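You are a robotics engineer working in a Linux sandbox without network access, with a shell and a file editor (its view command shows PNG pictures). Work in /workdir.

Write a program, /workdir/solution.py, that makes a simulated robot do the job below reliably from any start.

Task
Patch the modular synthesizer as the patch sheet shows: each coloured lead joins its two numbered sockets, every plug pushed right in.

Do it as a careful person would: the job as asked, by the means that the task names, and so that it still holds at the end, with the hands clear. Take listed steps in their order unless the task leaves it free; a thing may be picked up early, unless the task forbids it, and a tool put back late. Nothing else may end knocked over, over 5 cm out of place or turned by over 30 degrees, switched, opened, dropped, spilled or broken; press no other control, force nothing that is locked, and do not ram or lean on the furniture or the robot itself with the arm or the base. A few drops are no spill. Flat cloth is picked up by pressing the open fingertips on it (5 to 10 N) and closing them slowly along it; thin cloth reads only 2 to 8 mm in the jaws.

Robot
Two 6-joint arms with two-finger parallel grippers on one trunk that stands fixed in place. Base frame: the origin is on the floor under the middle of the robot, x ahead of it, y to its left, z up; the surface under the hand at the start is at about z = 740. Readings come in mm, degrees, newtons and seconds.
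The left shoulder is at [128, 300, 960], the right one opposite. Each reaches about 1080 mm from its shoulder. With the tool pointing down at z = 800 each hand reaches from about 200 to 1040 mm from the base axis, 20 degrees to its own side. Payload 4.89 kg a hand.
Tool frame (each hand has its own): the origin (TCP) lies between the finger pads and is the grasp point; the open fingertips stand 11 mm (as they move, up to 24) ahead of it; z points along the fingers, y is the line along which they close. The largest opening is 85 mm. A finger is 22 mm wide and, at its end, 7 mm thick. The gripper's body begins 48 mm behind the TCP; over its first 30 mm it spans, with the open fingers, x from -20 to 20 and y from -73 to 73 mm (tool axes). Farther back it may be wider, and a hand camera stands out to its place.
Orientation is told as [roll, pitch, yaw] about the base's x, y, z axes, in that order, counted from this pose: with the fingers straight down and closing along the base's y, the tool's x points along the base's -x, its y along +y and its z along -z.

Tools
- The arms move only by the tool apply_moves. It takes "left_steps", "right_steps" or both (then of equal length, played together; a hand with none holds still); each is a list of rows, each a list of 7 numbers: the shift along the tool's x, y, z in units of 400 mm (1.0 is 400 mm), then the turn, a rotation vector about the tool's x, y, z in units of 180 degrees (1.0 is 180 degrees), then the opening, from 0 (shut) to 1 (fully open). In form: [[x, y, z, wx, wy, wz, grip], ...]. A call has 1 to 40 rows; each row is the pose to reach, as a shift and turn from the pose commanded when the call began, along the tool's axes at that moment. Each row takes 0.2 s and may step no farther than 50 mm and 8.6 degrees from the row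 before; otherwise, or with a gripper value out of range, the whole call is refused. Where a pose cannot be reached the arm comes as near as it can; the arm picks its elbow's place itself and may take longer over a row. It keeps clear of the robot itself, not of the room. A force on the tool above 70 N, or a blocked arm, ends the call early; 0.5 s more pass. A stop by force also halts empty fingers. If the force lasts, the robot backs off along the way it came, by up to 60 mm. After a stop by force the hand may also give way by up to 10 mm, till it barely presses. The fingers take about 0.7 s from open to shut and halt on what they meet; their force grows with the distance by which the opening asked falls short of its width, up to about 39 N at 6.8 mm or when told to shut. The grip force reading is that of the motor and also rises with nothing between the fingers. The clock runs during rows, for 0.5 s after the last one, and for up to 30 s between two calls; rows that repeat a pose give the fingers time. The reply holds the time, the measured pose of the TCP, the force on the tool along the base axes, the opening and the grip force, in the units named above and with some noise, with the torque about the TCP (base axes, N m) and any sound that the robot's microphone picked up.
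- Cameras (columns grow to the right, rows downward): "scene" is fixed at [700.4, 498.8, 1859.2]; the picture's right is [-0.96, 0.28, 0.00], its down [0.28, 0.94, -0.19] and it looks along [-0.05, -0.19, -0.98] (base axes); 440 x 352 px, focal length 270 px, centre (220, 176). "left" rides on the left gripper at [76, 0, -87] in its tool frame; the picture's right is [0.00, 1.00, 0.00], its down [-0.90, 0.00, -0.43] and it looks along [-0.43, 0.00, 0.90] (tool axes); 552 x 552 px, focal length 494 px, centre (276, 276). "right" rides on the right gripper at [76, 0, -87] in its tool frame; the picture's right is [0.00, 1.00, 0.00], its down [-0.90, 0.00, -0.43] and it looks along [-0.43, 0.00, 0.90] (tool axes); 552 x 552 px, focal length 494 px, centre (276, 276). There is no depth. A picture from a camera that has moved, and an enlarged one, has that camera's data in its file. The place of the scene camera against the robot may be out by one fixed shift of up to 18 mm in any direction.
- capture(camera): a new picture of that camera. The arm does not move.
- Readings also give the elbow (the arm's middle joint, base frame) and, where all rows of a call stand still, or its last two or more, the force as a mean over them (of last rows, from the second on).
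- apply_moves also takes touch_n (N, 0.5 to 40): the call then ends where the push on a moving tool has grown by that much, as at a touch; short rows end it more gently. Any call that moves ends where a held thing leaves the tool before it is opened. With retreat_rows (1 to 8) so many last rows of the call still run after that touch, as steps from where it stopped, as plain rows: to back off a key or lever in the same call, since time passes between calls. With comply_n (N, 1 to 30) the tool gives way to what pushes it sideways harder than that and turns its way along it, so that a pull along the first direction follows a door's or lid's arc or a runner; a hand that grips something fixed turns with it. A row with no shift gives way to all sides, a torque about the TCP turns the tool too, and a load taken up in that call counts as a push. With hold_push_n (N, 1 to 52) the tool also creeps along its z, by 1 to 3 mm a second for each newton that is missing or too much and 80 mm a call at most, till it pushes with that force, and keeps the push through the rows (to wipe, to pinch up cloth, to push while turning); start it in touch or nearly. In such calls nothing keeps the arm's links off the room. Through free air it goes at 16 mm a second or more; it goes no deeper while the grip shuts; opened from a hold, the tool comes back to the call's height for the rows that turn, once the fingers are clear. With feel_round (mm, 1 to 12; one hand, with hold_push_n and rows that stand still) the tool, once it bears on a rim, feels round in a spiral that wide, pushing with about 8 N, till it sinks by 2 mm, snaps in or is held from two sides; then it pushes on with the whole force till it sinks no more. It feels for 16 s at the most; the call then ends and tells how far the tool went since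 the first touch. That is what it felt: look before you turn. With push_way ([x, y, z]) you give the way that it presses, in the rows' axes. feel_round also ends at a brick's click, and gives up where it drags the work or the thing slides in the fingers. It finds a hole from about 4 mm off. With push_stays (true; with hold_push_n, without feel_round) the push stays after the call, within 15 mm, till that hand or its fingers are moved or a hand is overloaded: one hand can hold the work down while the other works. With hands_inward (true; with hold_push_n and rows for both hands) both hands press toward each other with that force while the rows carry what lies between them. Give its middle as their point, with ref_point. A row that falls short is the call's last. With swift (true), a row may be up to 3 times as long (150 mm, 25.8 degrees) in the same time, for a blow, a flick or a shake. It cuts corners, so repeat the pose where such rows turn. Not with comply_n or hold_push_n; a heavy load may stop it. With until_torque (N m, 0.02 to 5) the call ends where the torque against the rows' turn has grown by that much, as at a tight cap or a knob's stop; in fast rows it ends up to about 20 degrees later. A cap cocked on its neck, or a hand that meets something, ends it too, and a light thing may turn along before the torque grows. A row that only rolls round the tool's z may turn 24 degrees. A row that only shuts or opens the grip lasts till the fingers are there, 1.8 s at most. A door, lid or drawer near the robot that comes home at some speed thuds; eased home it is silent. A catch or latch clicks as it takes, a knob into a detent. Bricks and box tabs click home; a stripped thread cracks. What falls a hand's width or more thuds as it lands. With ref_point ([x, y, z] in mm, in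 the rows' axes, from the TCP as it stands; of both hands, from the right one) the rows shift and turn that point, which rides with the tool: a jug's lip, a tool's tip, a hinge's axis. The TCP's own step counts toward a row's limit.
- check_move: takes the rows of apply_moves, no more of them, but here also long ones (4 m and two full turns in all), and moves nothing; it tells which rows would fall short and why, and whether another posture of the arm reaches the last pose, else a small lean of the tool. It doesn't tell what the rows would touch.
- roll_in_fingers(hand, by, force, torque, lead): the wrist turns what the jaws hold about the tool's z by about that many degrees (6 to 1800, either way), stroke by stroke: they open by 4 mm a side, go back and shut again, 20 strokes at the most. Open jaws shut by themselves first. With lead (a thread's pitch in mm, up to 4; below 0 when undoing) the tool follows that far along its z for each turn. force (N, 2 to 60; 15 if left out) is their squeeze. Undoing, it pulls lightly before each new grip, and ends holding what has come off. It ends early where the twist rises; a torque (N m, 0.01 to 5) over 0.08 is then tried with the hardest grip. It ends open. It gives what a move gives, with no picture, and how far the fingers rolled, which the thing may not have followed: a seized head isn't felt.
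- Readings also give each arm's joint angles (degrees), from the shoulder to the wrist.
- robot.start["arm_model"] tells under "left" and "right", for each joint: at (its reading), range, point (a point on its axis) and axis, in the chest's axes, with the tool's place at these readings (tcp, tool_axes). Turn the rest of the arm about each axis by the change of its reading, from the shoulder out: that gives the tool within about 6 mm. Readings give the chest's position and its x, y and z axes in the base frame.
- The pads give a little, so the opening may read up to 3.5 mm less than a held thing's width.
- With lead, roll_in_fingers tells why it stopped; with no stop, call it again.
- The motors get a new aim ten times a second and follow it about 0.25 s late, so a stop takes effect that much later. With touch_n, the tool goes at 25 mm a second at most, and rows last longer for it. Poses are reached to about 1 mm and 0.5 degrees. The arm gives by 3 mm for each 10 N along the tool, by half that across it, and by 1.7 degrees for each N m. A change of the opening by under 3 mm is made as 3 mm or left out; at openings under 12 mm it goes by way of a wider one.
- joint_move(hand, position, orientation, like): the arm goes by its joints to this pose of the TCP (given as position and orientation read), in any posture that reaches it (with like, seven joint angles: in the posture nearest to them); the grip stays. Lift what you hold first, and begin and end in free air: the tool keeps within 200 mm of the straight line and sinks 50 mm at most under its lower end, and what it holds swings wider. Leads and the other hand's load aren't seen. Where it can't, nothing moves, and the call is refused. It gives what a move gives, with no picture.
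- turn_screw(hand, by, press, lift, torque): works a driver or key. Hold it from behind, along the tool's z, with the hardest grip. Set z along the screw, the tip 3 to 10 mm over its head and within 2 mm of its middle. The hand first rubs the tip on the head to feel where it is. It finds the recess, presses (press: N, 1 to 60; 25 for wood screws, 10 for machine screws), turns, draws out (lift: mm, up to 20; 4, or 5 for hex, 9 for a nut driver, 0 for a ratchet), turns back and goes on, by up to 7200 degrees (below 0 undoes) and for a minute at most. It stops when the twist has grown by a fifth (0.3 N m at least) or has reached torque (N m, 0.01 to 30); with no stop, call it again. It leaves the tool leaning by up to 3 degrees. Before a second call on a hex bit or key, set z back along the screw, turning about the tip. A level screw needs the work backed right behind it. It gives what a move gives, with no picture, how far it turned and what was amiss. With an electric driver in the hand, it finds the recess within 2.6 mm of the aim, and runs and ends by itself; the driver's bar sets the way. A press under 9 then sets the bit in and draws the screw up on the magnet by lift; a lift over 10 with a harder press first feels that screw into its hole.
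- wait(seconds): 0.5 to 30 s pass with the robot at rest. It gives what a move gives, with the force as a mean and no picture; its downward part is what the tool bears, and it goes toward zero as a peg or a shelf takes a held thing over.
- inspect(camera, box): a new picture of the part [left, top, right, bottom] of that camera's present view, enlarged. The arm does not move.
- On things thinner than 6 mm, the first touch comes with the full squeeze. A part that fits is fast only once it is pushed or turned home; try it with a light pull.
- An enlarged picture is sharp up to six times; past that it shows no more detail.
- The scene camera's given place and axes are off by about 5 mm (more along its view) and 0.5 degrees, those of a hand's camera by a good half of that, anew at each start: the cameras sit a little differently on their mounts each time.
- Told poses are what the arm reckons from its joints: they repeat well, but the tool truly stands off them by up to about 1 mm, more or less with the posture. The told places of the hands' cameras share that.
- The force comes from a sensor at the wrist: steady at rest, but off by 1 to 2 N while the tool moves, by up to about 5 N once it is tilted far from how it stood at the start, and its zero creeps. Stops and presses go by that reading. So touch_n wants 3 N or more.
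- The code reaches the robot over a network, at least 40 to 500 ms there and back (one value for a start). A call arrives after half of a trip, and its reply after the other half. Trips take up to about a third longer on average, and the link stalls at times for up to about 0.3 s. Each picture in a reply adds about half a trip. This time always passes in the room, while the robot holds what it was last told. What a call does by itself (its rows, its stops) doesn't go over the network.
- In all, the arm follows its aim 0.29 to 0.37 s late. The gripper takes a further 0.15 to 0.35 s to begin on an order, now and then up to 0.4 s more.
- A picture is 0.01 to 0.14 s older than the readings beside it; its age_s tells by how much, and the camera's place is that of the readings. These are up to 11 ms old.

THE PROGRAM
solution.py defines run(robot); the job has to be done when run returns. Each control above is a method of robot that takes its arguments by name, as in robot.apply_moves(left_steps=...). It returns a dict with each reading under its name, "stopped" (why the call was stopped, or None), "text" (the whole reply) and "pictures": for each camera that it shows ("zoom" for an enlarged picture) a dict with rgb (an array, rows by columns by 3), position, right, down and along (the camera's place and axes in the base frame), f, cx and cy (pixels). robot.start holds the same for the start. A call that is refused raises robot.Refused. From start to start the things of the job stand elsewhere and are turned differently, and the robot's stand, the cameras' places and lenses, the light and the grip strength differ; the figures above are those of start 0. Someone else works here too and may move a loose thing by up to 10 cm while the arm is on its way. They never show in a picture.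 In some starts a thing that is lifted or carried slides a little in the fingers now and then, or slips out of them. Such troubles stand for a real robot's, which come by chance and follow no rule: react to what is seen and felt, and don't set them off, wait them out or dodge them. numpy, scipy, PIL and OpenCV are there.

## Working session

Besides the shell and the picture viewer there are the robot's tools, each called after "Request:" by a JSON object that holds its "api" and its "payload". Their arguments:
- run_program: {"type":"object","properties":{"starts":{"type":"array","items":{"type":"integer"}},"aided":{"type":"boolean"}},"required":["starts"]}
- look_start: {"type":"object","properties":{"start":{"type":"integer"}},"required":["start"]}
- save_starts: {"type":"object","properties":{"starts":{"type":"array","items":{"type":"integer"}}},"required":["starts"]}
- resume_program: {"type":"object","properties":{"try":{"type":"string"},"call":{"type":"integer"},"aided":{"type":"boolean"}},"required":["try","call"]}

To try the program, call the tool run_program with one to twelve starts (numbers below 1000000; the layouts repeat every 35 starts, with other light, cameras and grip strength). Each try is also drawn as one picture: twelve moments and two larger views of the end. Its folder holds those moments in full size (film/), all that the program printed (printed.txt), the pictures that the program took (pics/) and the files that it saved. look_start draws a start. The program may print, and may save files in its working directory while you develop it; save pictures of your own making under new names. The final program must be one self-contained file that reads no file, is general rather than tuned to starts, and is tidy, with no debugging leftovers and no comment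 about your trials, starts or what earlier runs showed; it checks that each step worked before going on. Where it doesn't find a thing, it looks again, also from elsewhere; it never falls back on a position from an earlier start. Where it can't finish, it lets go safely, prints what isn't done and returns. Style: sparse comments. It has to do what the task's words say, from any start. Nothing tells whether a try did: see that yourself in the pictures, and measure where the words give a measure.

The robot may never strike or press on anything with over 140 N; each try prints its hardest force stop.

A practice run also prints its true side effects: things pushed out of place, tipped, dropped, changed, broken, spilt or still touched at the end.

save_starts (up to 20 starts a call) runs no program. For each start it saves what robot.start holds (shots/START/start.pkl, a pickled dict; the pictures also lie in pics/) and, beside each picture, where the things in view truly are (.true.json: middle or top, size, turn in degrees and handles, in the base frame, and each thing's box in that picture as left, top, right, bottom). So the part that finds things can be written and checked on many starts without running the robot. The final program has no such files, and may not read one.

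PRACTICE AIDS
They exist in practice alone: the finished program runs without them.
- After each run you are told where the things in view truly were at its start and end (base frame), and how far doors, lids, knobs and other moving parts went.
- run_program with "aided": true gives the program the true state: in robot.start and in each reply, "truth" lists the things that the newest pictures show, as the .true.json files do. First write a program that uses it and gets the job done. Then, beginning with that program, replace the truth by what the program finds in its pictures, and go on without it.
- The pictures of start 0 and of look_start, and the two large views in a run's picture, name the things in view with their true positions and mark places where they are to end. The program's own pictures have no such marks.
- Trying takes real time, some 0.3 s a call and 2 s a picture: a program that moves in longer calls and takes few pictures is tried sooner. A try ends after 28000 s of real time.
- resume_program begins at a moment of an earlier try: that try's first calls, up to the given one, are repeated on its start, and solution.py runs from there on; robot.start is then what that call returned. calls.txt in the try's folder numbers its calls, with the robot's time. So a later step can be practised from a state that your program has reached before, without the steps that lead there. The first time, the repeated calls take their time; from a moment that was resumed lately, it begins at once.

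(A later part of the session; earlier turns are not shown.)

```bash
cd /workdir && ls && wc -l src/*.py && cat src/50_job.py
```

```text
build.sh
cal8.pkl
core.py
devlib.py
devtail.py
exp2.py
exp3.py
exp4.py
exp5.py
explore1.py
forces.py
geo.py
kin.py
logs.py
montage.py
pics
pushes.py
rl.py
runs
shots
solution.py
src
start0
t_arm.py
t_cal.py
t_plug.py
t_plug2.py
t_row.py
tr.py
view
   53 src/00_head.py
   60 src/10_view.py
  125 src/20_panel.py
   47 src/22_digits.py
   53 src/25_sheet.py
  153 src/30_plug.py
  121 src/40_arm.py
   47 src/45_grasp.py
  389 src/50_job.py
 1048 total
CRUISE_Z = 880.0
PARKED = (np.array([420.0, -280.0, 1120.0]), (0.0, 0.0, 0.0))
PICK_OPENING = 22.0
STANDOFF = 40.0
HOLD_DOWN_N = 40.0
PUSH_LIMIT_N = 34.0


class Setback(Exception):
    """A step did not work."""


class Job:
    def __init__(self, robot):
        self.arm, self.helper = Arm(robot, "left"), Arm(robot, "right")
        self.mount = np.zeros(6)
        self.panel = self.digits = self.held = self.picked = None
        self.braced = False
        self.plugged = {}
        self.last_seen = {}

    # Looking

    def look(self, tag=""):
        view = View(self.arm.picture(), self.mount)
        note(tag, view, self)  #dev
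        return view

    def travel(self, position, angles, opening):
        arm = self.arm
        height = max(CRUISE_Z, min(arm.position[2], position[2]))
        if arm.position[2] < height - 1:
            arm.shift((height - arm.position[2]) * UP)
        waypoints = [(np.r_[position[:2], height], angles)] if position[2] < height else []
        if not arm.follow(waypoints + [(position, angles)], opening=opening):
            raise Setback("the arm was stopped on its way")

    def look_from(self, right, inward, up, swing, tilt, tag=""):
        position = self.panel.at(right, inward, up)
        for more in (0, 10, 20):
            angles = (self.panel.heading + swing, tilt + more, 0)
            if self.arm.reaches(position, angles):
                break
        self.travel(position, angles, WIDEST)
        return self.look(tag)

    def find_panel(self):
        height = TABLE_Z + SOCKET_HEIGHT
        home = self.arm.position
        for heading in (-30, 10, -70, 50, -110):
            self.travel(home, (heading, 25, 0), WIDEST)
            row = find_row(self.look("sweep"), height)
            for back in (400, 430, 370, 460) if row else ():
                self.panel, count = row
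                trace("row", self.panel.origin, self.panel.heading, count)  #dev
                if count == SOCKETS and self.survey():
                    return
                row = find_row(self.look_from(0, -back, 300, 0, 25, "row"), height) or row
        raise Setback("the row of sockets was not found")

    def survey(self):
        """Calibrates the camera on the sockets; False unless all of them showed."""
        stations = ((0, -240, 150, 0, 30), (-170, -150, 100, 0, 30), (-170, -150, 120, -40, 10),
                    (0, -130, 95, 0, 45), (0, -130, 120, 0, 0), (170, -150, 120, 40, 10), (170, -150, 100, 0, 30))
        pictures = [self.look_from(*station, "cal").picture for station in stations]
        mount, panel, seen = calibrate(pictures, self.panel)
        trace("cal", mount, panel.origin, panel.heading, seen)  #dev
        if len(seen) == SOCKETS:
            self.mount, self.panel = mount, panel
            self.digits = Digits([View(picture, mount) for picture in pictures], panel)
        return len(seen) == SOCKETS

    def track_panel(self, view):
        panel = self.digits.locate(view, self.panel)
        trace("track", *self.digits.last)  #dev
        self.panel = panel or self.panel
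        return panel is not None

    def find_panel_again(self):
        for right in (0, -150, 150):
            view = self.look_from(right, -260, 200, 0, 25, "again")
            panel = self.digits.locate(view, self.panel) or self.digits.locate(view, self.panel, 108, 20)
            if panel:
                self.panel = panel
                return
        raise Setback("the panel was not found again")

    def read_patches(self):
        for station in ((0, -200, 330, 0, 50), (0, -150, 280, 0, 55), (80, -250, 350, 0, 50), (-80, -250, 300, 0, 55)):
            patches = read_sheet(self.look_from(*station, "sheet"))
            trace("sheet", patches)  #dev
            if patches:
                return patches
        raise Setback("the patch sheet could not be read")

    def plugs_in(self, view, colour, middle=None, half=330):
        panel = self.panel
        hidden = [corners((-CASE_HALF_WIDTH, CASE_HALF_WIDTH), (-3, 380), (-SOCKET_HEIGHT, 40))]
        hidden += [corners(panel.offset(n) + np.array([-8, 8]), (-36, 0), (-8, 8)) for n in self.plugged]
        if middle is None:
            middle = view.hit(view.centre, (TRAY_Z + RADIUS) * UP)
        found = find_plugs(view, colour, middle, half, [panel.at(*body.T) for body in hidden])
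        trace("plugs", colour, [(panel.local(p.centre)[:2].round(), round(wrap(p.heading - panel.heading)), round(p.score, 2)) for p in found])  #dev
        return [plug for plug in found if -380 < panel.local(plug.centre)[1] < 150]

    def sightings(self, colour):
        """Yields the loose plugs of a colour that show from ever more distant viewpoints."""
        right, inward, _ = self.panel.local(self.last_seen.get(colour, self.panel.at(0, -120)))
        near = [(right + a, inward + b) for a, b in ((0, -120), (-90, -60), (90, -180))]
        wide = sorted(((r, -250) for r in (-330, -110, 110, 330)), key=lambda spot: abs(spot[0] - right))
        for right, inward in near + wide:
            view = self.look_from(np.clip(right, -340, 380), np.clip(inward, -330, -120), 230, 0, 0, "over")
            yield self.plugs_in(view, colour)

    # Picking up

    def plan_grasp(self, plug):
        """The turn from the plug's heading, the tilt and the roll of the easiest grasp."""
        def effort(choice):
            swing, tilt, roll = choice
            return abs(swing) / 4 + abs(tilt - (25 if swing < 90 else 0)) / 10 + abs(roll) / 6

        for choice in sorted(itertools.product((0, 7, -7, 180), range(-5, 50, 10), range(-18, 19, 6)), key=effort):
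            angles = np.array(choice) + [plug.heading, 0, 0]
            position = grasp_position(plug, angles)
            if (all(hand_clears(self.panel, self.plugged, position + up * UP, angles) for up in (0, 15, 30, 60))
                    and all(self.arm.reaches(position + up * UP, angles) for up in (0, 115))):
                trace("grasp", choice)  #dev
                return np.array(choice, float)
        raise Setback("the plug lies where the fingers cannot get at it")

    def pick(self, colour, plug):
        arm = self.arm
        self.last_seen[colour] = plug.centre
        choice = self.plan_grasp(plug)

        def pose(up):
            angles = choice + [plug.heading, 0, 0]
            return grasp_position(plug, angles) + up * UP, angles

        position, angles = pose(110)
        self.travel(position - 25 * direction(angles[0]) * (choice[1] > 15), angles, PICK_OPENING)
        far = self.look("far")
        there = [p for p in self.plugs_in(far, colour, plug.centre, 70)
                 if np.linalg.norm(p.centre - plug.centre) < 24 and abs(p.axis @ plug.axis) > 0.95]
        if not there:
            raise Setback("the plug is not where it was")
        plug = Plug(there[0].centre, there[0].axis * np.sign(there[0].axis @ plug.axis))
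        arm.go(*pose(28))
        plug = fit_lying([far, self.look("near")], colour, plug, (2.5, 2.5, 2.0, 4.0, 3.0))
        trace("lying", self.panel.local(plug.centre), plug.heading, plug.pitch, plug.score)  #dev
        if plug.score < 0.4:
            raise Setback("the plug is not where it was")
        plug.centre[2] = max(plug.centre[2], TABLE_Z + RADIUS)
        for opening in (PICK_OPENING, 18.0):
            arm.go(*pose(17), opening=opening + abs(choice[0]) % 180 * 0.6)
            arm.go(*pose(0), step=2.0, touch_n=4.0)
            short = arm.position[2] - pose(0)[0][2]
            if short < 2.5:
                break
        trace("short", short)  #dev
        if short > 6:
            raise Setback("the fingers did not get down to the plug")
        self.shut_on(plug)
        self.carry([(arm.position + 40 * UP, arm.angles)])
        self.check_held(colour, self.look("held1"))
        if choice[0] == 180:
            self.turn_round()
            raise Setback("the plug had to be turned round")

    def shut_on(self, plug):
        arm = self.arm
        arm.grip(0.0)
        self.picked = plug
        self.held = Plug(arm.axes.T @ (plug.centre - arm.position) * [1, 0, 1], arm.axes.T @ plug.axis * [1, 0, 1])
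        if not 11.5 < arm.gap < 17.5:
            raise Setback("the plug is not alone between the fingers")

    def check_held(self, colour, view):
        held = fit_held(view, colour, self.arm, self.held)
        trace("held", self.held.centre, self.held.tip, "->", held.centre, held.tip, round(held.score, 2))  #dev
        if held.score < 0.4:
            raise Setback("the plug does not show in the fingers")
        self.held = held
        if held.axis[0] < 0 and not (-10 < held_pose(held, UP, 0)[1][1] < 52 and held.centre @ held.axis > -2):
            raise Setback("the plug sits badly in the fingers")

    def carry(self, waypoints):
        if not self.arm.follow(waypoints, step=20) or not self.arm.holds():
            raise Setback("the plug was lost on the way")

    def turn_round(self):
        """Chooses where to lay down a plug that is held from the front, so it can be taken from behind."""
        centre = self.panel.at(np.clip(self.panel.local(self.picked.centre)[0], -200, 300), -170)
        for swing in (0, 30, -30, 60, -60, 90, -90):
            plug = Plug(np.r_[centre[:2], self.picked.centre[2]], direction(self.panel.heading + swing))
            if self.arm.reaches(*held_pose(self.held, plug.tip, plug.heading)):
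                self.picked = plug
                return

    def let_go(self, colour):
        """Lays down what is held and lifts both hands clear."""
        arm = self.arm
        self.unbrace()
        if arm.holds():
            depth = self.panel.local(arm.position + arm.axes @ self.held.tip)[1]
            if depth > -STANDOFF and abs(self.panel.local(arm.position)[0]) < CASE_HALF_WIDTH:
                arm.shift((-STANDOFF - depth) * self.panel.inward, step=10)
            position, angles = held_pose(self.held, self.picked.tip, self.picked.heading)
            height = max(arm.position[2], self.panel.origin[2] + 55)
            if arm.follow([(np.r_[arm.position[:2], height], arm.angles), (np.r_[position[:2], height], angles),
                           (position + 30 * UP, angles)], step=20):
                arm.shift(-38 * UP, step=3, touch_n=4.0)
        if arm.opening == 0:
            self.last_seen[colour] = arm.position
            arm.grip(PICK_OPENING)
        arm.shift(max(CRUISE_Z - arm.position[2], 0) * UP, step=20)

    # Plugging in

    def brace(self, number):
        """Holds the case down with the other hand, which would slide under the push alone."""
        helper, panel = self.helper, self.panel
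        offset = panel.offset(number)
        spots = [(CASE_HALF_WIDTH - 5, 100, tilt) for tilt in (0, 8)]
        if offset < PITCH:
            spots = [(right, 22, 30) for right in np.arange(max(offset + 130, -60), 250, 20)] + spots
        for right, inward, tilt in spots:
            angles = (panel.heading + 90, tilt, 0)
            position = panel.at(right, inward, top_of(inward) + 2) - tool_axes(angles) @ [min(tilt, 11), 0, 24]
            if all(helper.reaches(position + up * UP, angles) for up in (-15, 120)):
                break
        else:
            return
        trace("brace", right, inward, tilt)  #dev
        self.braced = True
        if not helper.follow([(position + 120 * UP, angles), (position + 30 * UP, angles)], opening=0.0):
            raise Setback("the other hand was stopped on its way")
        helper.go(position + 4 * UP, angles, step=10)
        helper.stay(10, hold_push_n=HOLD_DOWN_N, push_way=list(helper.axes.T @ -UP), push_stays=True)
        trace("braced", helper.position - position, helper.force)  #dev

    def unbrace(self):
        if self.braced:
            self.braced = False
            self.helper.follow([(self.helper.position + 120 * UP, self.helper.angles), PARKED])

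    def tip_pose(self, hole, depth, up=0.0):
        return held_pose(self.held, hole + depth * self.panel.inward + up * UP, self.panel.heading)

    def depth(self):
        return self.panel.local(self.arm.position + self.arm.axes @ self.held.tip)[1]

    def insert(self, colour, number):
        arm = self.arm
        rise = max(self.panel.origin[2] + 55 - arm.position[2], 0)
        self.carry([(arm.position + rise * UP, arm.angles), self.tip_pose(self.panel.socket(number), -STANDOFF, 75)])
        view = self.look("check")
        self.check_held(colour, view)
        if not self.track_panel(view):
            self.let_go(colour)
            self.find_panel_again()
            raise Setback("the panel had moved")
        self.brace(number)
        for right, up in ((0, 0), (0, 0), (0, 1.7), (0, -1.7), (1.7, 0), (-1.7, 0)):
            hole = self.panel.socket(number)
            self.carry([self.tip_pose(hole, -STANDOFF)])
            view = self.look("held2")
            self.check_held(colour, view)
            for pixel in find_holes(view, self.panel, [number], 3.0).values():
                hole = view.hit(pixel, self.panel.origin, self.panel.inward)
                trace("hole", self.panel.local(hole) - [self.panel.offset(number), 0, 0])  #dev
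            if self.enter(hole + right * self.panel.right + up * UP):
                return
        raise Setback("the plug did not find its socket")

    def enter(self, hole):
        arm = self.arm
        self.carry([self.tip_pose(hole, -14)])
        arm.go(*self.tip_pose(hole, -5), step=5)
        for _ in range(4):
            before = self.depth()
            if arm.go(*self.tip_pose(hole, 13), step=1.2, touch_n=8.0) or self.depth() < before + 1.5:
                break
        trace("tip", self.panel.local(arm.position + arm.axes @ self.held.tip) - self.panel.local(hole))  #dev
        if not arm.holds():
            raise Setback("the plug was lost at the socket")
        if self.depth() < 9:
            self.look("miss")  #dev
            arm.shift(-15 * self.panel.inward, step=10)
            return False
        return True

    def push_home(self):
        """Pushes on in small steps, past the snap and up to the stop, then lets go."""
        arm, inward = self.arm, self.panel.inward
        snaps, unloaded, at_snap = arm.snaps, arm.force, None
        arm.shift(max(20.5 - self.depth(), 0) * inward, step=2)
        for _ in range(14):
            arm.shift((2.5 if at_snap is None else 1.5) * inward, step=1)
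            push = (unloaded - arm.force) @ inward
            trace("tip", np.array([0, self.depth(), 0]), push)  #dev
            if at_snap is None and arm.snaps > snaps:
                at_snap = push
            if push > min(PUSH_LIMIT_N, (at_snap or PUSH_LIMIT_N) + 4) or self.depth() - 0.2 * push > 33:
                break
        arm.shift(-0.15 * max(push, 0) * inward, step=2)
        arm.grip(PICK_OPENING)
        arm.shift(65 * UP - 10 * inward, step=20)
        return arm.snaps > snaps

    def seat(self, colour, number):
        """Pushes the held plug home, taking a new grip if it stops short."""
        arm = self.arm
        for _ in range(4):
            snapped = self.push_home()
            self.plugged[number] = colour
            view = self.look("after")
            self.track_panel(view)
            plug, showing = fit_seated(view, colour, self.panel, number)
            trace("seated", showing, plug.score, snapped)  #dev
            if showing < (2.0 if snapped else 0.7) and plug.score > 0.3 or snapped and plug.score <= 0.3:
                self.unbrace()
                return
            if showing > 22 or plug.score <= 0.3:
                del self.plugged[number]
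                self.last_seen[colour] = arm.position
                raise Setback("the plug did not stay in its socket")
            self.regrasp(plug)
        self.let_go(colour)

    def regrasp(self, plug):
        angles = (self.panel.heading, 25, 0)
        position = grasp_position(plug, angles) - 2 * UP - 2 * plug.axis
        self.arm.go(position + 30 * UP, angles, opening=PICK_OPENING)
        self.arm.go(position, angles, step=3, touch_n=5.0)
        self.shut_on(plug)

    # The whole job

    def patch(self, colour, numbers, plugs):
        """Plugs in a lead's free ends, the nearer plug into the farther socket so it is not twisted."""
        sightings, setbacks = self.sightings(colour), 0
        while setbacks < 10:
            free = [number for number in numbers if number not in self.plugged]
            if not free:
                return
            try:
                while not plugs:
                    plugs = next(sightings, None)
                    if plugs is None:
                        return
                    plugs = [plug for plug in plugs[:len(free)] if plug.score > 0.5]
                rights = [self.panel.local(plug.centre)[0] for plug in plugs]
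                side = np.sign(np.mean(rights) - np.mean(self.panel.offset(numbers)))
                plug, number = plugs[np.argmin(side * np.array(rights))], min(free, key=lambda n: side * n)
                trace("==", colour, number, setbacks)  #dev
                plugs = []
                self.pick(colour, plug)
                sightings = self.sightings(colour)
                self.insert(colour, number)
                self.seat(colour, number)
            except Setback as setback:
                trace("setback", setback)  #dev
                setbacks += 1
                self.let_go(colour)

    def run(self):
        self.helper.go(*PARKED, opening=0.0)
        self.find_panel()
        patches = self.read_patches()
        views = [self.look_from(right, -250, 230, 0, 0, "over") for right in (300, -300)]
        leads = {}
        for colour in patches:
            plugs = [plug for view in views for plug in self.plugs_in(view, colour) if plug.score > 0.5]
            leads[colour] = sorted(plugs, key=lambda plug: -plug.score)[:2]
        places = {colour: self.panel.local(plugs[0].centre)[0] if plugs else np.inf for colour, plugs in leads.items()}
        for colour in sorted(patches, key=lambda c: (places[c] > 0, abs(places[c]))):
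            self.patch(colour, patches[colour], leads[colour])
        for right in (171, 57, -57, -171):
            view = self.look_from(right, -130, 120, 0, 20, "final")
            self.track_panel(view)
            trace("final", [(n, round(e, 1), round(p.score, 2)) for n, c in self.plugged.items() if abs(self.panel.offset(n) - right) < 100 for p, e in [fit_seated(view, c, self.panel, n)]])  #dev
        self.look_from(0, -250, 230, 0, 0, "end")
        print("plugged", len(self.plugged))  #dev


def run(robot):
    Job(robot).run()
```

```bash
cd /workdir && cat src/00_head.py src/10_view.py src/40_arm.py src/45_grasp.py devtail.py build.sh
```

```text
"""Patch a modular synthesizer as its patch sheet shows, with the left arm and its hand camera."""
import itertools

import cv2
import numpy as np
from scipy.optimize import least_squares, minimize
from scipy.spatial.transform import Rotation

UP = np.array([0.0, 0.0, 1.0])
TABLE_Z = 740.0
TRAY_Z = 746.0

# The synthesizer (mm). Its frame has the origin on the panel, midway along the row of sockets.
SOCKETS = 14
PITCH = 38.0
SOCKET_HEIGHT = 47.0
CASE_HALF_WIDTH = 287.0

# A plug (mm), measured along its axis from the middle of the barrel.
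RADIUS = 7.5
BARREL = 17.0
TIP = 47.0


def unit(v):
    return v / np.linalg.norm(v, axis=-1, keepdims=True)


def direction(heading, pitch=0.0):
    h, p = np.radians(heading), np.radians(pitch)
    return np.stack([np.cos(h) * np.cos(p), np.sin(h) * np.cos(p), np.sin(p) + 0 * h], -1)


def heading_of(v):
    return float(np.degrees(np.arctan2(v[1], v[0])))


def wrap(angle):
    return (angle + 180.0) % 360.0 - 180.0


def corners(*spans):
    return np.array(list(itertools.product(*spans)), float)


def turn(rotvec):
    return Rotation.from_rotvec(rotvec).as_matrix()


def rotvec_of(matrix):
    return Rotation.from_matrix(matrix).as_rotvec()


class View:
    """A picture and its camera; mount is the camera's shift and turn from its told place."""

    def __init__(self, picture, mount=np.zeros(6)):
        self.picture = picture
        self.rgb = np.asarray(picture["rgb"])[..., :3]
        self.f = picture["f"]
        self.centre = np.array([picture["cx"], picture["cy"]], float)
        axes = np.array([picture["right"], picture["down"], picture["along"]], float).T
        self.position = np.asarray(picture["position"], float) + axes @ mount[:3]
        self.axes = axes @ turn(np.radians(mount[3:]))
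        self.logs = np.log(cv2.GaussianBlur(self.rgb.astype(np.float32), (0, 0), 0.7) + 12)
        self.hand = picture.get("hand", [])

    def without(self, image, bodies=()):
        """A copy of the image with NaN on the hand and on these convex bodies."""
        image = image.copy()
        for points in (*self.hand, *bodies):
            pixels = self.project(points).clip(-9e3, 9e3).astype(np.int32)
            cv2.fillConvexPoly(image, cv2.convexHull(pixels), (np.nan,) * 4)
        return image

    def project(self, points):
        local = (points - self.position) @ self.axes
        return self.centre + self.f * local[..., :2] / np.maximum(local[..., 2:], 1.0)

    def rays(self, pixels):
        flat = (np.asarray(pixels, float) - self.centre) / self.f
        return unit(np.concatenate([flat, np.ones_like(flat[..., :1])], -1) @ self.axes.T)

    def hit(self, pixels, point, normal=UP):
        rays = self.rays(pixels)
        return self.position + rays * ((point - self.position) @ normal / (rays @ normal))[..., None]

    def sees(self, points, margin=0):
        pixels = self.project(points)
        return ((pixels > margin) & (pixels < np.array(self.rgb.shape[1::-1]) - margin)).all(-1)


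def sample(image, pixels):
    """The image's values at these pixels, NaN outside of it."""
    grid = (pixels - 0.5).astype(np.float32)
    grid = grid.reshape(-1, pixels.shape[-2], 2)
    values = cv2.remap(image, grid, None, cv2.INTER_LINEAR, borderMode=cv2.BORDER_CONSTANT,
                       borderValue=(np.nan,) * 4)
    return values.reshape(pixels.shape[:-1] + image.shape[2:])


def circle(radius, count=12):
    angles = np.arange(count) * 2 * np.pi / count
    return radius * np.stack([np.cos(angles), np.sin(angles)], -1)


def peaks(score, size, least):
    """Rows and columns of the local maxima, the highest first."""
    rows, columns = np.nonzero((score >= cv2.dilate(score, np.ones((size, size)))) & (score > least))
    order = np.argsort(-score[rows, columns])
    return rows[order], columns[order]


FLIP = np.diag([-1.0, 1.0, -1.0])
WIDEST = 85.0


def tool_axes(angles):
    """From heading, tilt (the fingers lean along the heading) and roll about the heading."""
    angles = np.asarray(angles, float)
    return Rotation.from_euler("ZXY", angles[..., [0, 2, 1]] * [1, 1, -1], degrees=True).as_matrix() @ FLIP


def hand_bodies(gap):
    """Convex bodies round the fingers, their links and the palm, in the tool frame."""
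    half, end = gap / 2, 24.5 - 12.5 * (gap / WIDEST) ** 2
    bodies = [corners((-22, 22), (-75, 75), (-50, -70))]
    for side in ([1, 1, 1], [1, -1, 1]):
        knuckle = corners((-14, 14), (half + 6, half + 24), (end - 38, end - 52))
        bodies += [corners((-12, 12), (half - 1.5, half + 9), (end - 40, end)) * side,
                   np.r_[corners((-12, 12), (half + 3, half + 14), (end - 16,)), knuckle] * side,
                   np.r_[corners((-14, 14), (half + 10, 60), (-48,)), knuckle] * side]
    return bodies


class Arm:
    def __init__(self, robot, hand):
        self.robot, self.hand = robot, hand
        start = robot.start
        model = start["arm_model"][hand]
        chest, origin = np.array(start["chest axes"]).T, np.array(start["chest position"])
        self.limits = np.array(model["range"])
        self.rest = np.array(model["at"])
        self.pivots = np.array(model["point"]) @ chest.T + origin
        self.hinges = np.array(model["axis"]) @ chest.T
        self.rest_pose = chest @ model["tcp"] + origin, chest @ np.array(model["tool_axes"]).T
        self.snaps = 0
        self.read(start)
        self.opening = min(self.gap, WIDEST)

    def read(self, reply):
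        self.stopped = reply["stopped"]
        self.snaps += "snap" in str(reply.get("heard"))
        self.position = np.array(reply[f"{self.hand}_position"], float)
        self.axes = Rotation.from_euler("xyz", reply[f"{self.hand}_orientation"], degrees=True).as_matrix() @ FLIP
        self.force = np.array(reply[f"{self.hand}_wrist_force"], float)
        self.gap = reply[f"{self.hand}_finger_gap"]
        self.joints = np.array(reply[f"{self.hand}_joint angles"], float)
        self.angles = Rotation.from_matrix(self.axes @ FLIP).as_euler("ZXY", degrees=True)[[0, 2, 1]] * [1, -1, 1]
        self.angles[0] = self.unwound(self.position, self.angles[0])
        trace("  ", self.hand[0], reply["time_s"], self.position, self.angles, "F", self.force, "gap", self.gap, (self.stopped or "")[:150], reply.get("heard") or "")  #dev

    def unwound(self, position, heading):
        """The heading as the last joint gets there, without passing its stop."""
        bearing = heading_of(position - self.pivots[0])
        return bearing + wrap(heading - bearing)

    def reaches(self, position, angles):
        joints, wanted = self.joints.copy(), tool_axes(angles)
        joints[6] -= self.angles[0] - self.unwound(position, angles[0])
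        for _ in range(60):
            joints = joints.clip(*self.limits.T)
            spin, shift, pivots, hinges = np.eye(3), np.zeros(3), [], []
            for pivot, hinge, change in zip(self.pivots, self.hinges, np.radians(joints - self.rest)):
                pivots.append(spin @ pivot + shift)
                hinges.append(spin @ hinge)
                spin = spin @ turn(hinge * change)
                shift = pivots[-1] - spin @ pivot
            tcp, axes = spin @ self.rest_pose[0] + shift, spin @ self.rest_pose[1]
            error = np.r_[position - tcp, 200 * rotvec_of(wanted @ axes.T)]
            if np.linalg.norm(error) < 0.5:
                return joints[3] > 22 and abs(joints[6]) < self.limits[6, 1] - 5
            slopes = np.vstack([np.cross(hinges, tcp - np.array(pivots)).T, 200 * np.array(hinges).T])
            step = np.linalg.solve(slopes.T @ slopes + 25 * np.eye(len(joints)), slopes.T @ error)
            joints += np.degrees(step * min(1.0, 0.3 / np.abs(step).max()))
        return False

    def follow(self, waypoints, step=40.0, opening=None, **options):
        """Goes through (position, angles) waypoints in straight lines; False if it was stopped."""
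        if opening is not None:
            self.opening = opening
        poses, last = [], np.r_[self.position, self.angles]
        for position, angles in waypoints:
            pose = np.r_[position, self.unwound(position, angles[0]), angles[1:]]
            change = pose - last
            count = max(np.linalg.norm(change[:3]) / step, np.abs(change[3:]).sum() / 7.5, 1)
            poses += list(np.linspace(last, pose, int(np.ceil(count)) + 1)[1:])
            last = pose
        poses.append(last)
        while poses:
            rows = []
            while poses and len(rows) < 40:
                spin = rotvec_of(self.axes.T @ tool_axes(poses[0][3:])) / np.pi
                if np.linalg.norm(spin) > 0.8:
                    break
                shift = self.axes.T @ (poses.pop(0)[:3] - self.position) / 400
                rows.append([float(v) for v in (*shift, *spin, self.opening / WIDEST)])
            self.read(self.robot.apply_moves(**{f"{self.hand}_steps": rows}, **options))
            if self.stopped:
                return False
        return True

    def go(self, position, angles=None, **options):
        return self.follow([(position, self.angles if angles is None else angles)], **options)

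    def shift(self, by, **options):
        return self.go(self.position + by, **options)

    def stay(self, count, **options):
        rows = [[0.0] * 6 + [self.opening / WIDEST]] * count
        self.read(self.robot.apply_moves(**{f"{self.hand}_steps": rows}, **options))

    def grip(self, opening):
        self.opening = opening
        self.stay(3)

    def holds(self):
        return self.opening == 0 and self.gap > 2.5

    def picture(self):
        picture = self.robot.capture(camera=self.hand)["pictures"][self.hand]
        return dict(picture, hand=[self.position + body @ self.axes.T for body in hand_bodies(self.gap)])


def filled(*spans):
    return corners(*(np.linspace(low, high, int((high - low) / 14) + 2) for low, high in spans))


HAND = np.r_[filled((-11, 11), (-19, 19), (-10, 24)), filled((-14, 14), (-38, 38), (-45, -15)),
             filled((-20, 20), (-62, 62), (-78, -48)), filled((-42, 42), (-42, 42), (-160, -80)),
             filled((55, 98), (-25, 25), (-108, -68))]


def grasp_position(plug, angles):
    """The TCP at which the pads hold the barrel behind its middle and just clear what it lies on."""
    axes = tool_axes(angles)
    tips = corners((-11, 11), (-16, 16), (23.7,)) @ axes.T
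    rise = -tips[:, 2].min() - RADIUS + 0.7
    back = 22.0 * axes[:, 2] @ plug.axis - 1.0
    across = np.cross(axes[:, 1], plug.axis)
    return plug.centre - back * plug.axis + across * rise / across[2]


def hand_clears(panel, plugged, position, angles):
    """Whether the hand keeps off the case, its knobs and the plugs in these sockets."""
    right, inward, up = panel.local(position + HAND @ tool_axes(angles).T).T
    case = (np.abs(right) < CASE_HALF_WIDTH + 3) & (inward > -6) & (up < top_of(inward) + 5 + 25 * (inward > 45))
    beside = np.abs(right[:, None] - panel.offset(list(plugged))).min(1, initial=99.0)
    return not (case | (beside < 10) & (inward > -50) & (inward < 0) & (up < 10)).any()


def held_pose(held, tip, heading):
    """The tool pose that puts a held plug level, with its tip here."""
    tilt = np.degrees(np.arctan2(held.axis[2] * -np.sign(held.axis[0]), abs(held.axis[0])))
    angles = (heading - np.degrees(np.arcsin(held.axis[1])) + 180 * (held.axis[0] > 0), tilt, 0.0)
    return tip - tool_axes(angles) @ held.tip, angles


def fit_held(view, colour, arm, held):
    """Refits a plug in the fingers; held and the result are in the tool frame."""
    def place(x):
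        slant = np.arctan2(held.axis[2], -held.axis[0]) + np.radians(x[:, 3])
        axes = unit(np.stack([-np.cos(slant), np.radians(x[:, 4]), np.sin(slant)], -1))
        return arm.position + (held.centre * [1, 0, 1] + x[:, :3]) @ arm.axes.T, axes @ arm.axes.T
    plug = fit_plug([view], colour, place, np.array([3.0, 0.5, 3.0, 4.0, 0.5]))
    if plug.score < 0.7:
        wider = fit_plug([view], colour, place, np.array([7.0, 0.5, 7.0, 14.0, 0.5]))
        plug = max(plug, wider, key=lambda p: p.score)
    return Plug(arm.axes.T @ (plug.centre - arm.position), arm.axes.T @ plug.axis, plug.score)



import json as _json, pickle as _pickle, traceback as _tb, time as _time
np.set_printoptions(precision=1, suppress=True, linewidth=250, legacy="1.25")
_LINES, _NOTES, _CALLS = [], [], [0]
def trace(*a):
    _LINES.append(f"[{_CALLS[0]}] " + " ".join(f"{x:.2f}" if isinstance(x, (float, np.floating)) else str(x) for x in a))
def note(tag, view, job):
    trace("pic", tag)
    p = {k: v for k, v in view.picture.items() if k != "rgb"}; p["gap"] = job.arm.gap
    _NOTES.append(dict(call=_CALLS[0], tag=tag, picture=p, mount=job.mount.copy(), seated=dict(job.seated), position=job.arm.position, axes=job.arm.axes,
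                       panel=None if job.panel is None else (job.panel.origin.copy(), job.panel.heading), extra=getattr(job, "extra", None)))
class _Spy:
    def __init__(s, r): s._r = r
    def __getattr__(s, k):
        v = getattr(s._r, k)
        if k in ("start", "Refused"): return v
        def f(**kw):
            out = v(**kw); _CALLS[0] += 1
            if "truth" in out and k in ("capture", "inspect"): _NOTES.append(dict(call=_CALLS[0], tag="truth", truth=out["truth"]))
            return out
        return f
_run = run
def run(robot):
    t = _time.process_time()
    try:
        _run(_Spy(robot))
    except Exception:
        trace(_tb.format_exc()); print(_tb.format_exc()[-600:])
    finally:
        trace("cpu", _time.process_time() - t)
        open("trace.txt", "w").write("\n".join(_LINES) + "\n")
        _pickle.dump(_NOTES, open("notes.pkl", "wb"))
#!/bin/bash
cd /workdir; cat src/[0-9]*.py devtail.py > core.py
if [ "$1" = final ]; then cat src/[0-9]*.py | grep -v '#dev$' > solution.py; else cp core.py solution.py; fi
```

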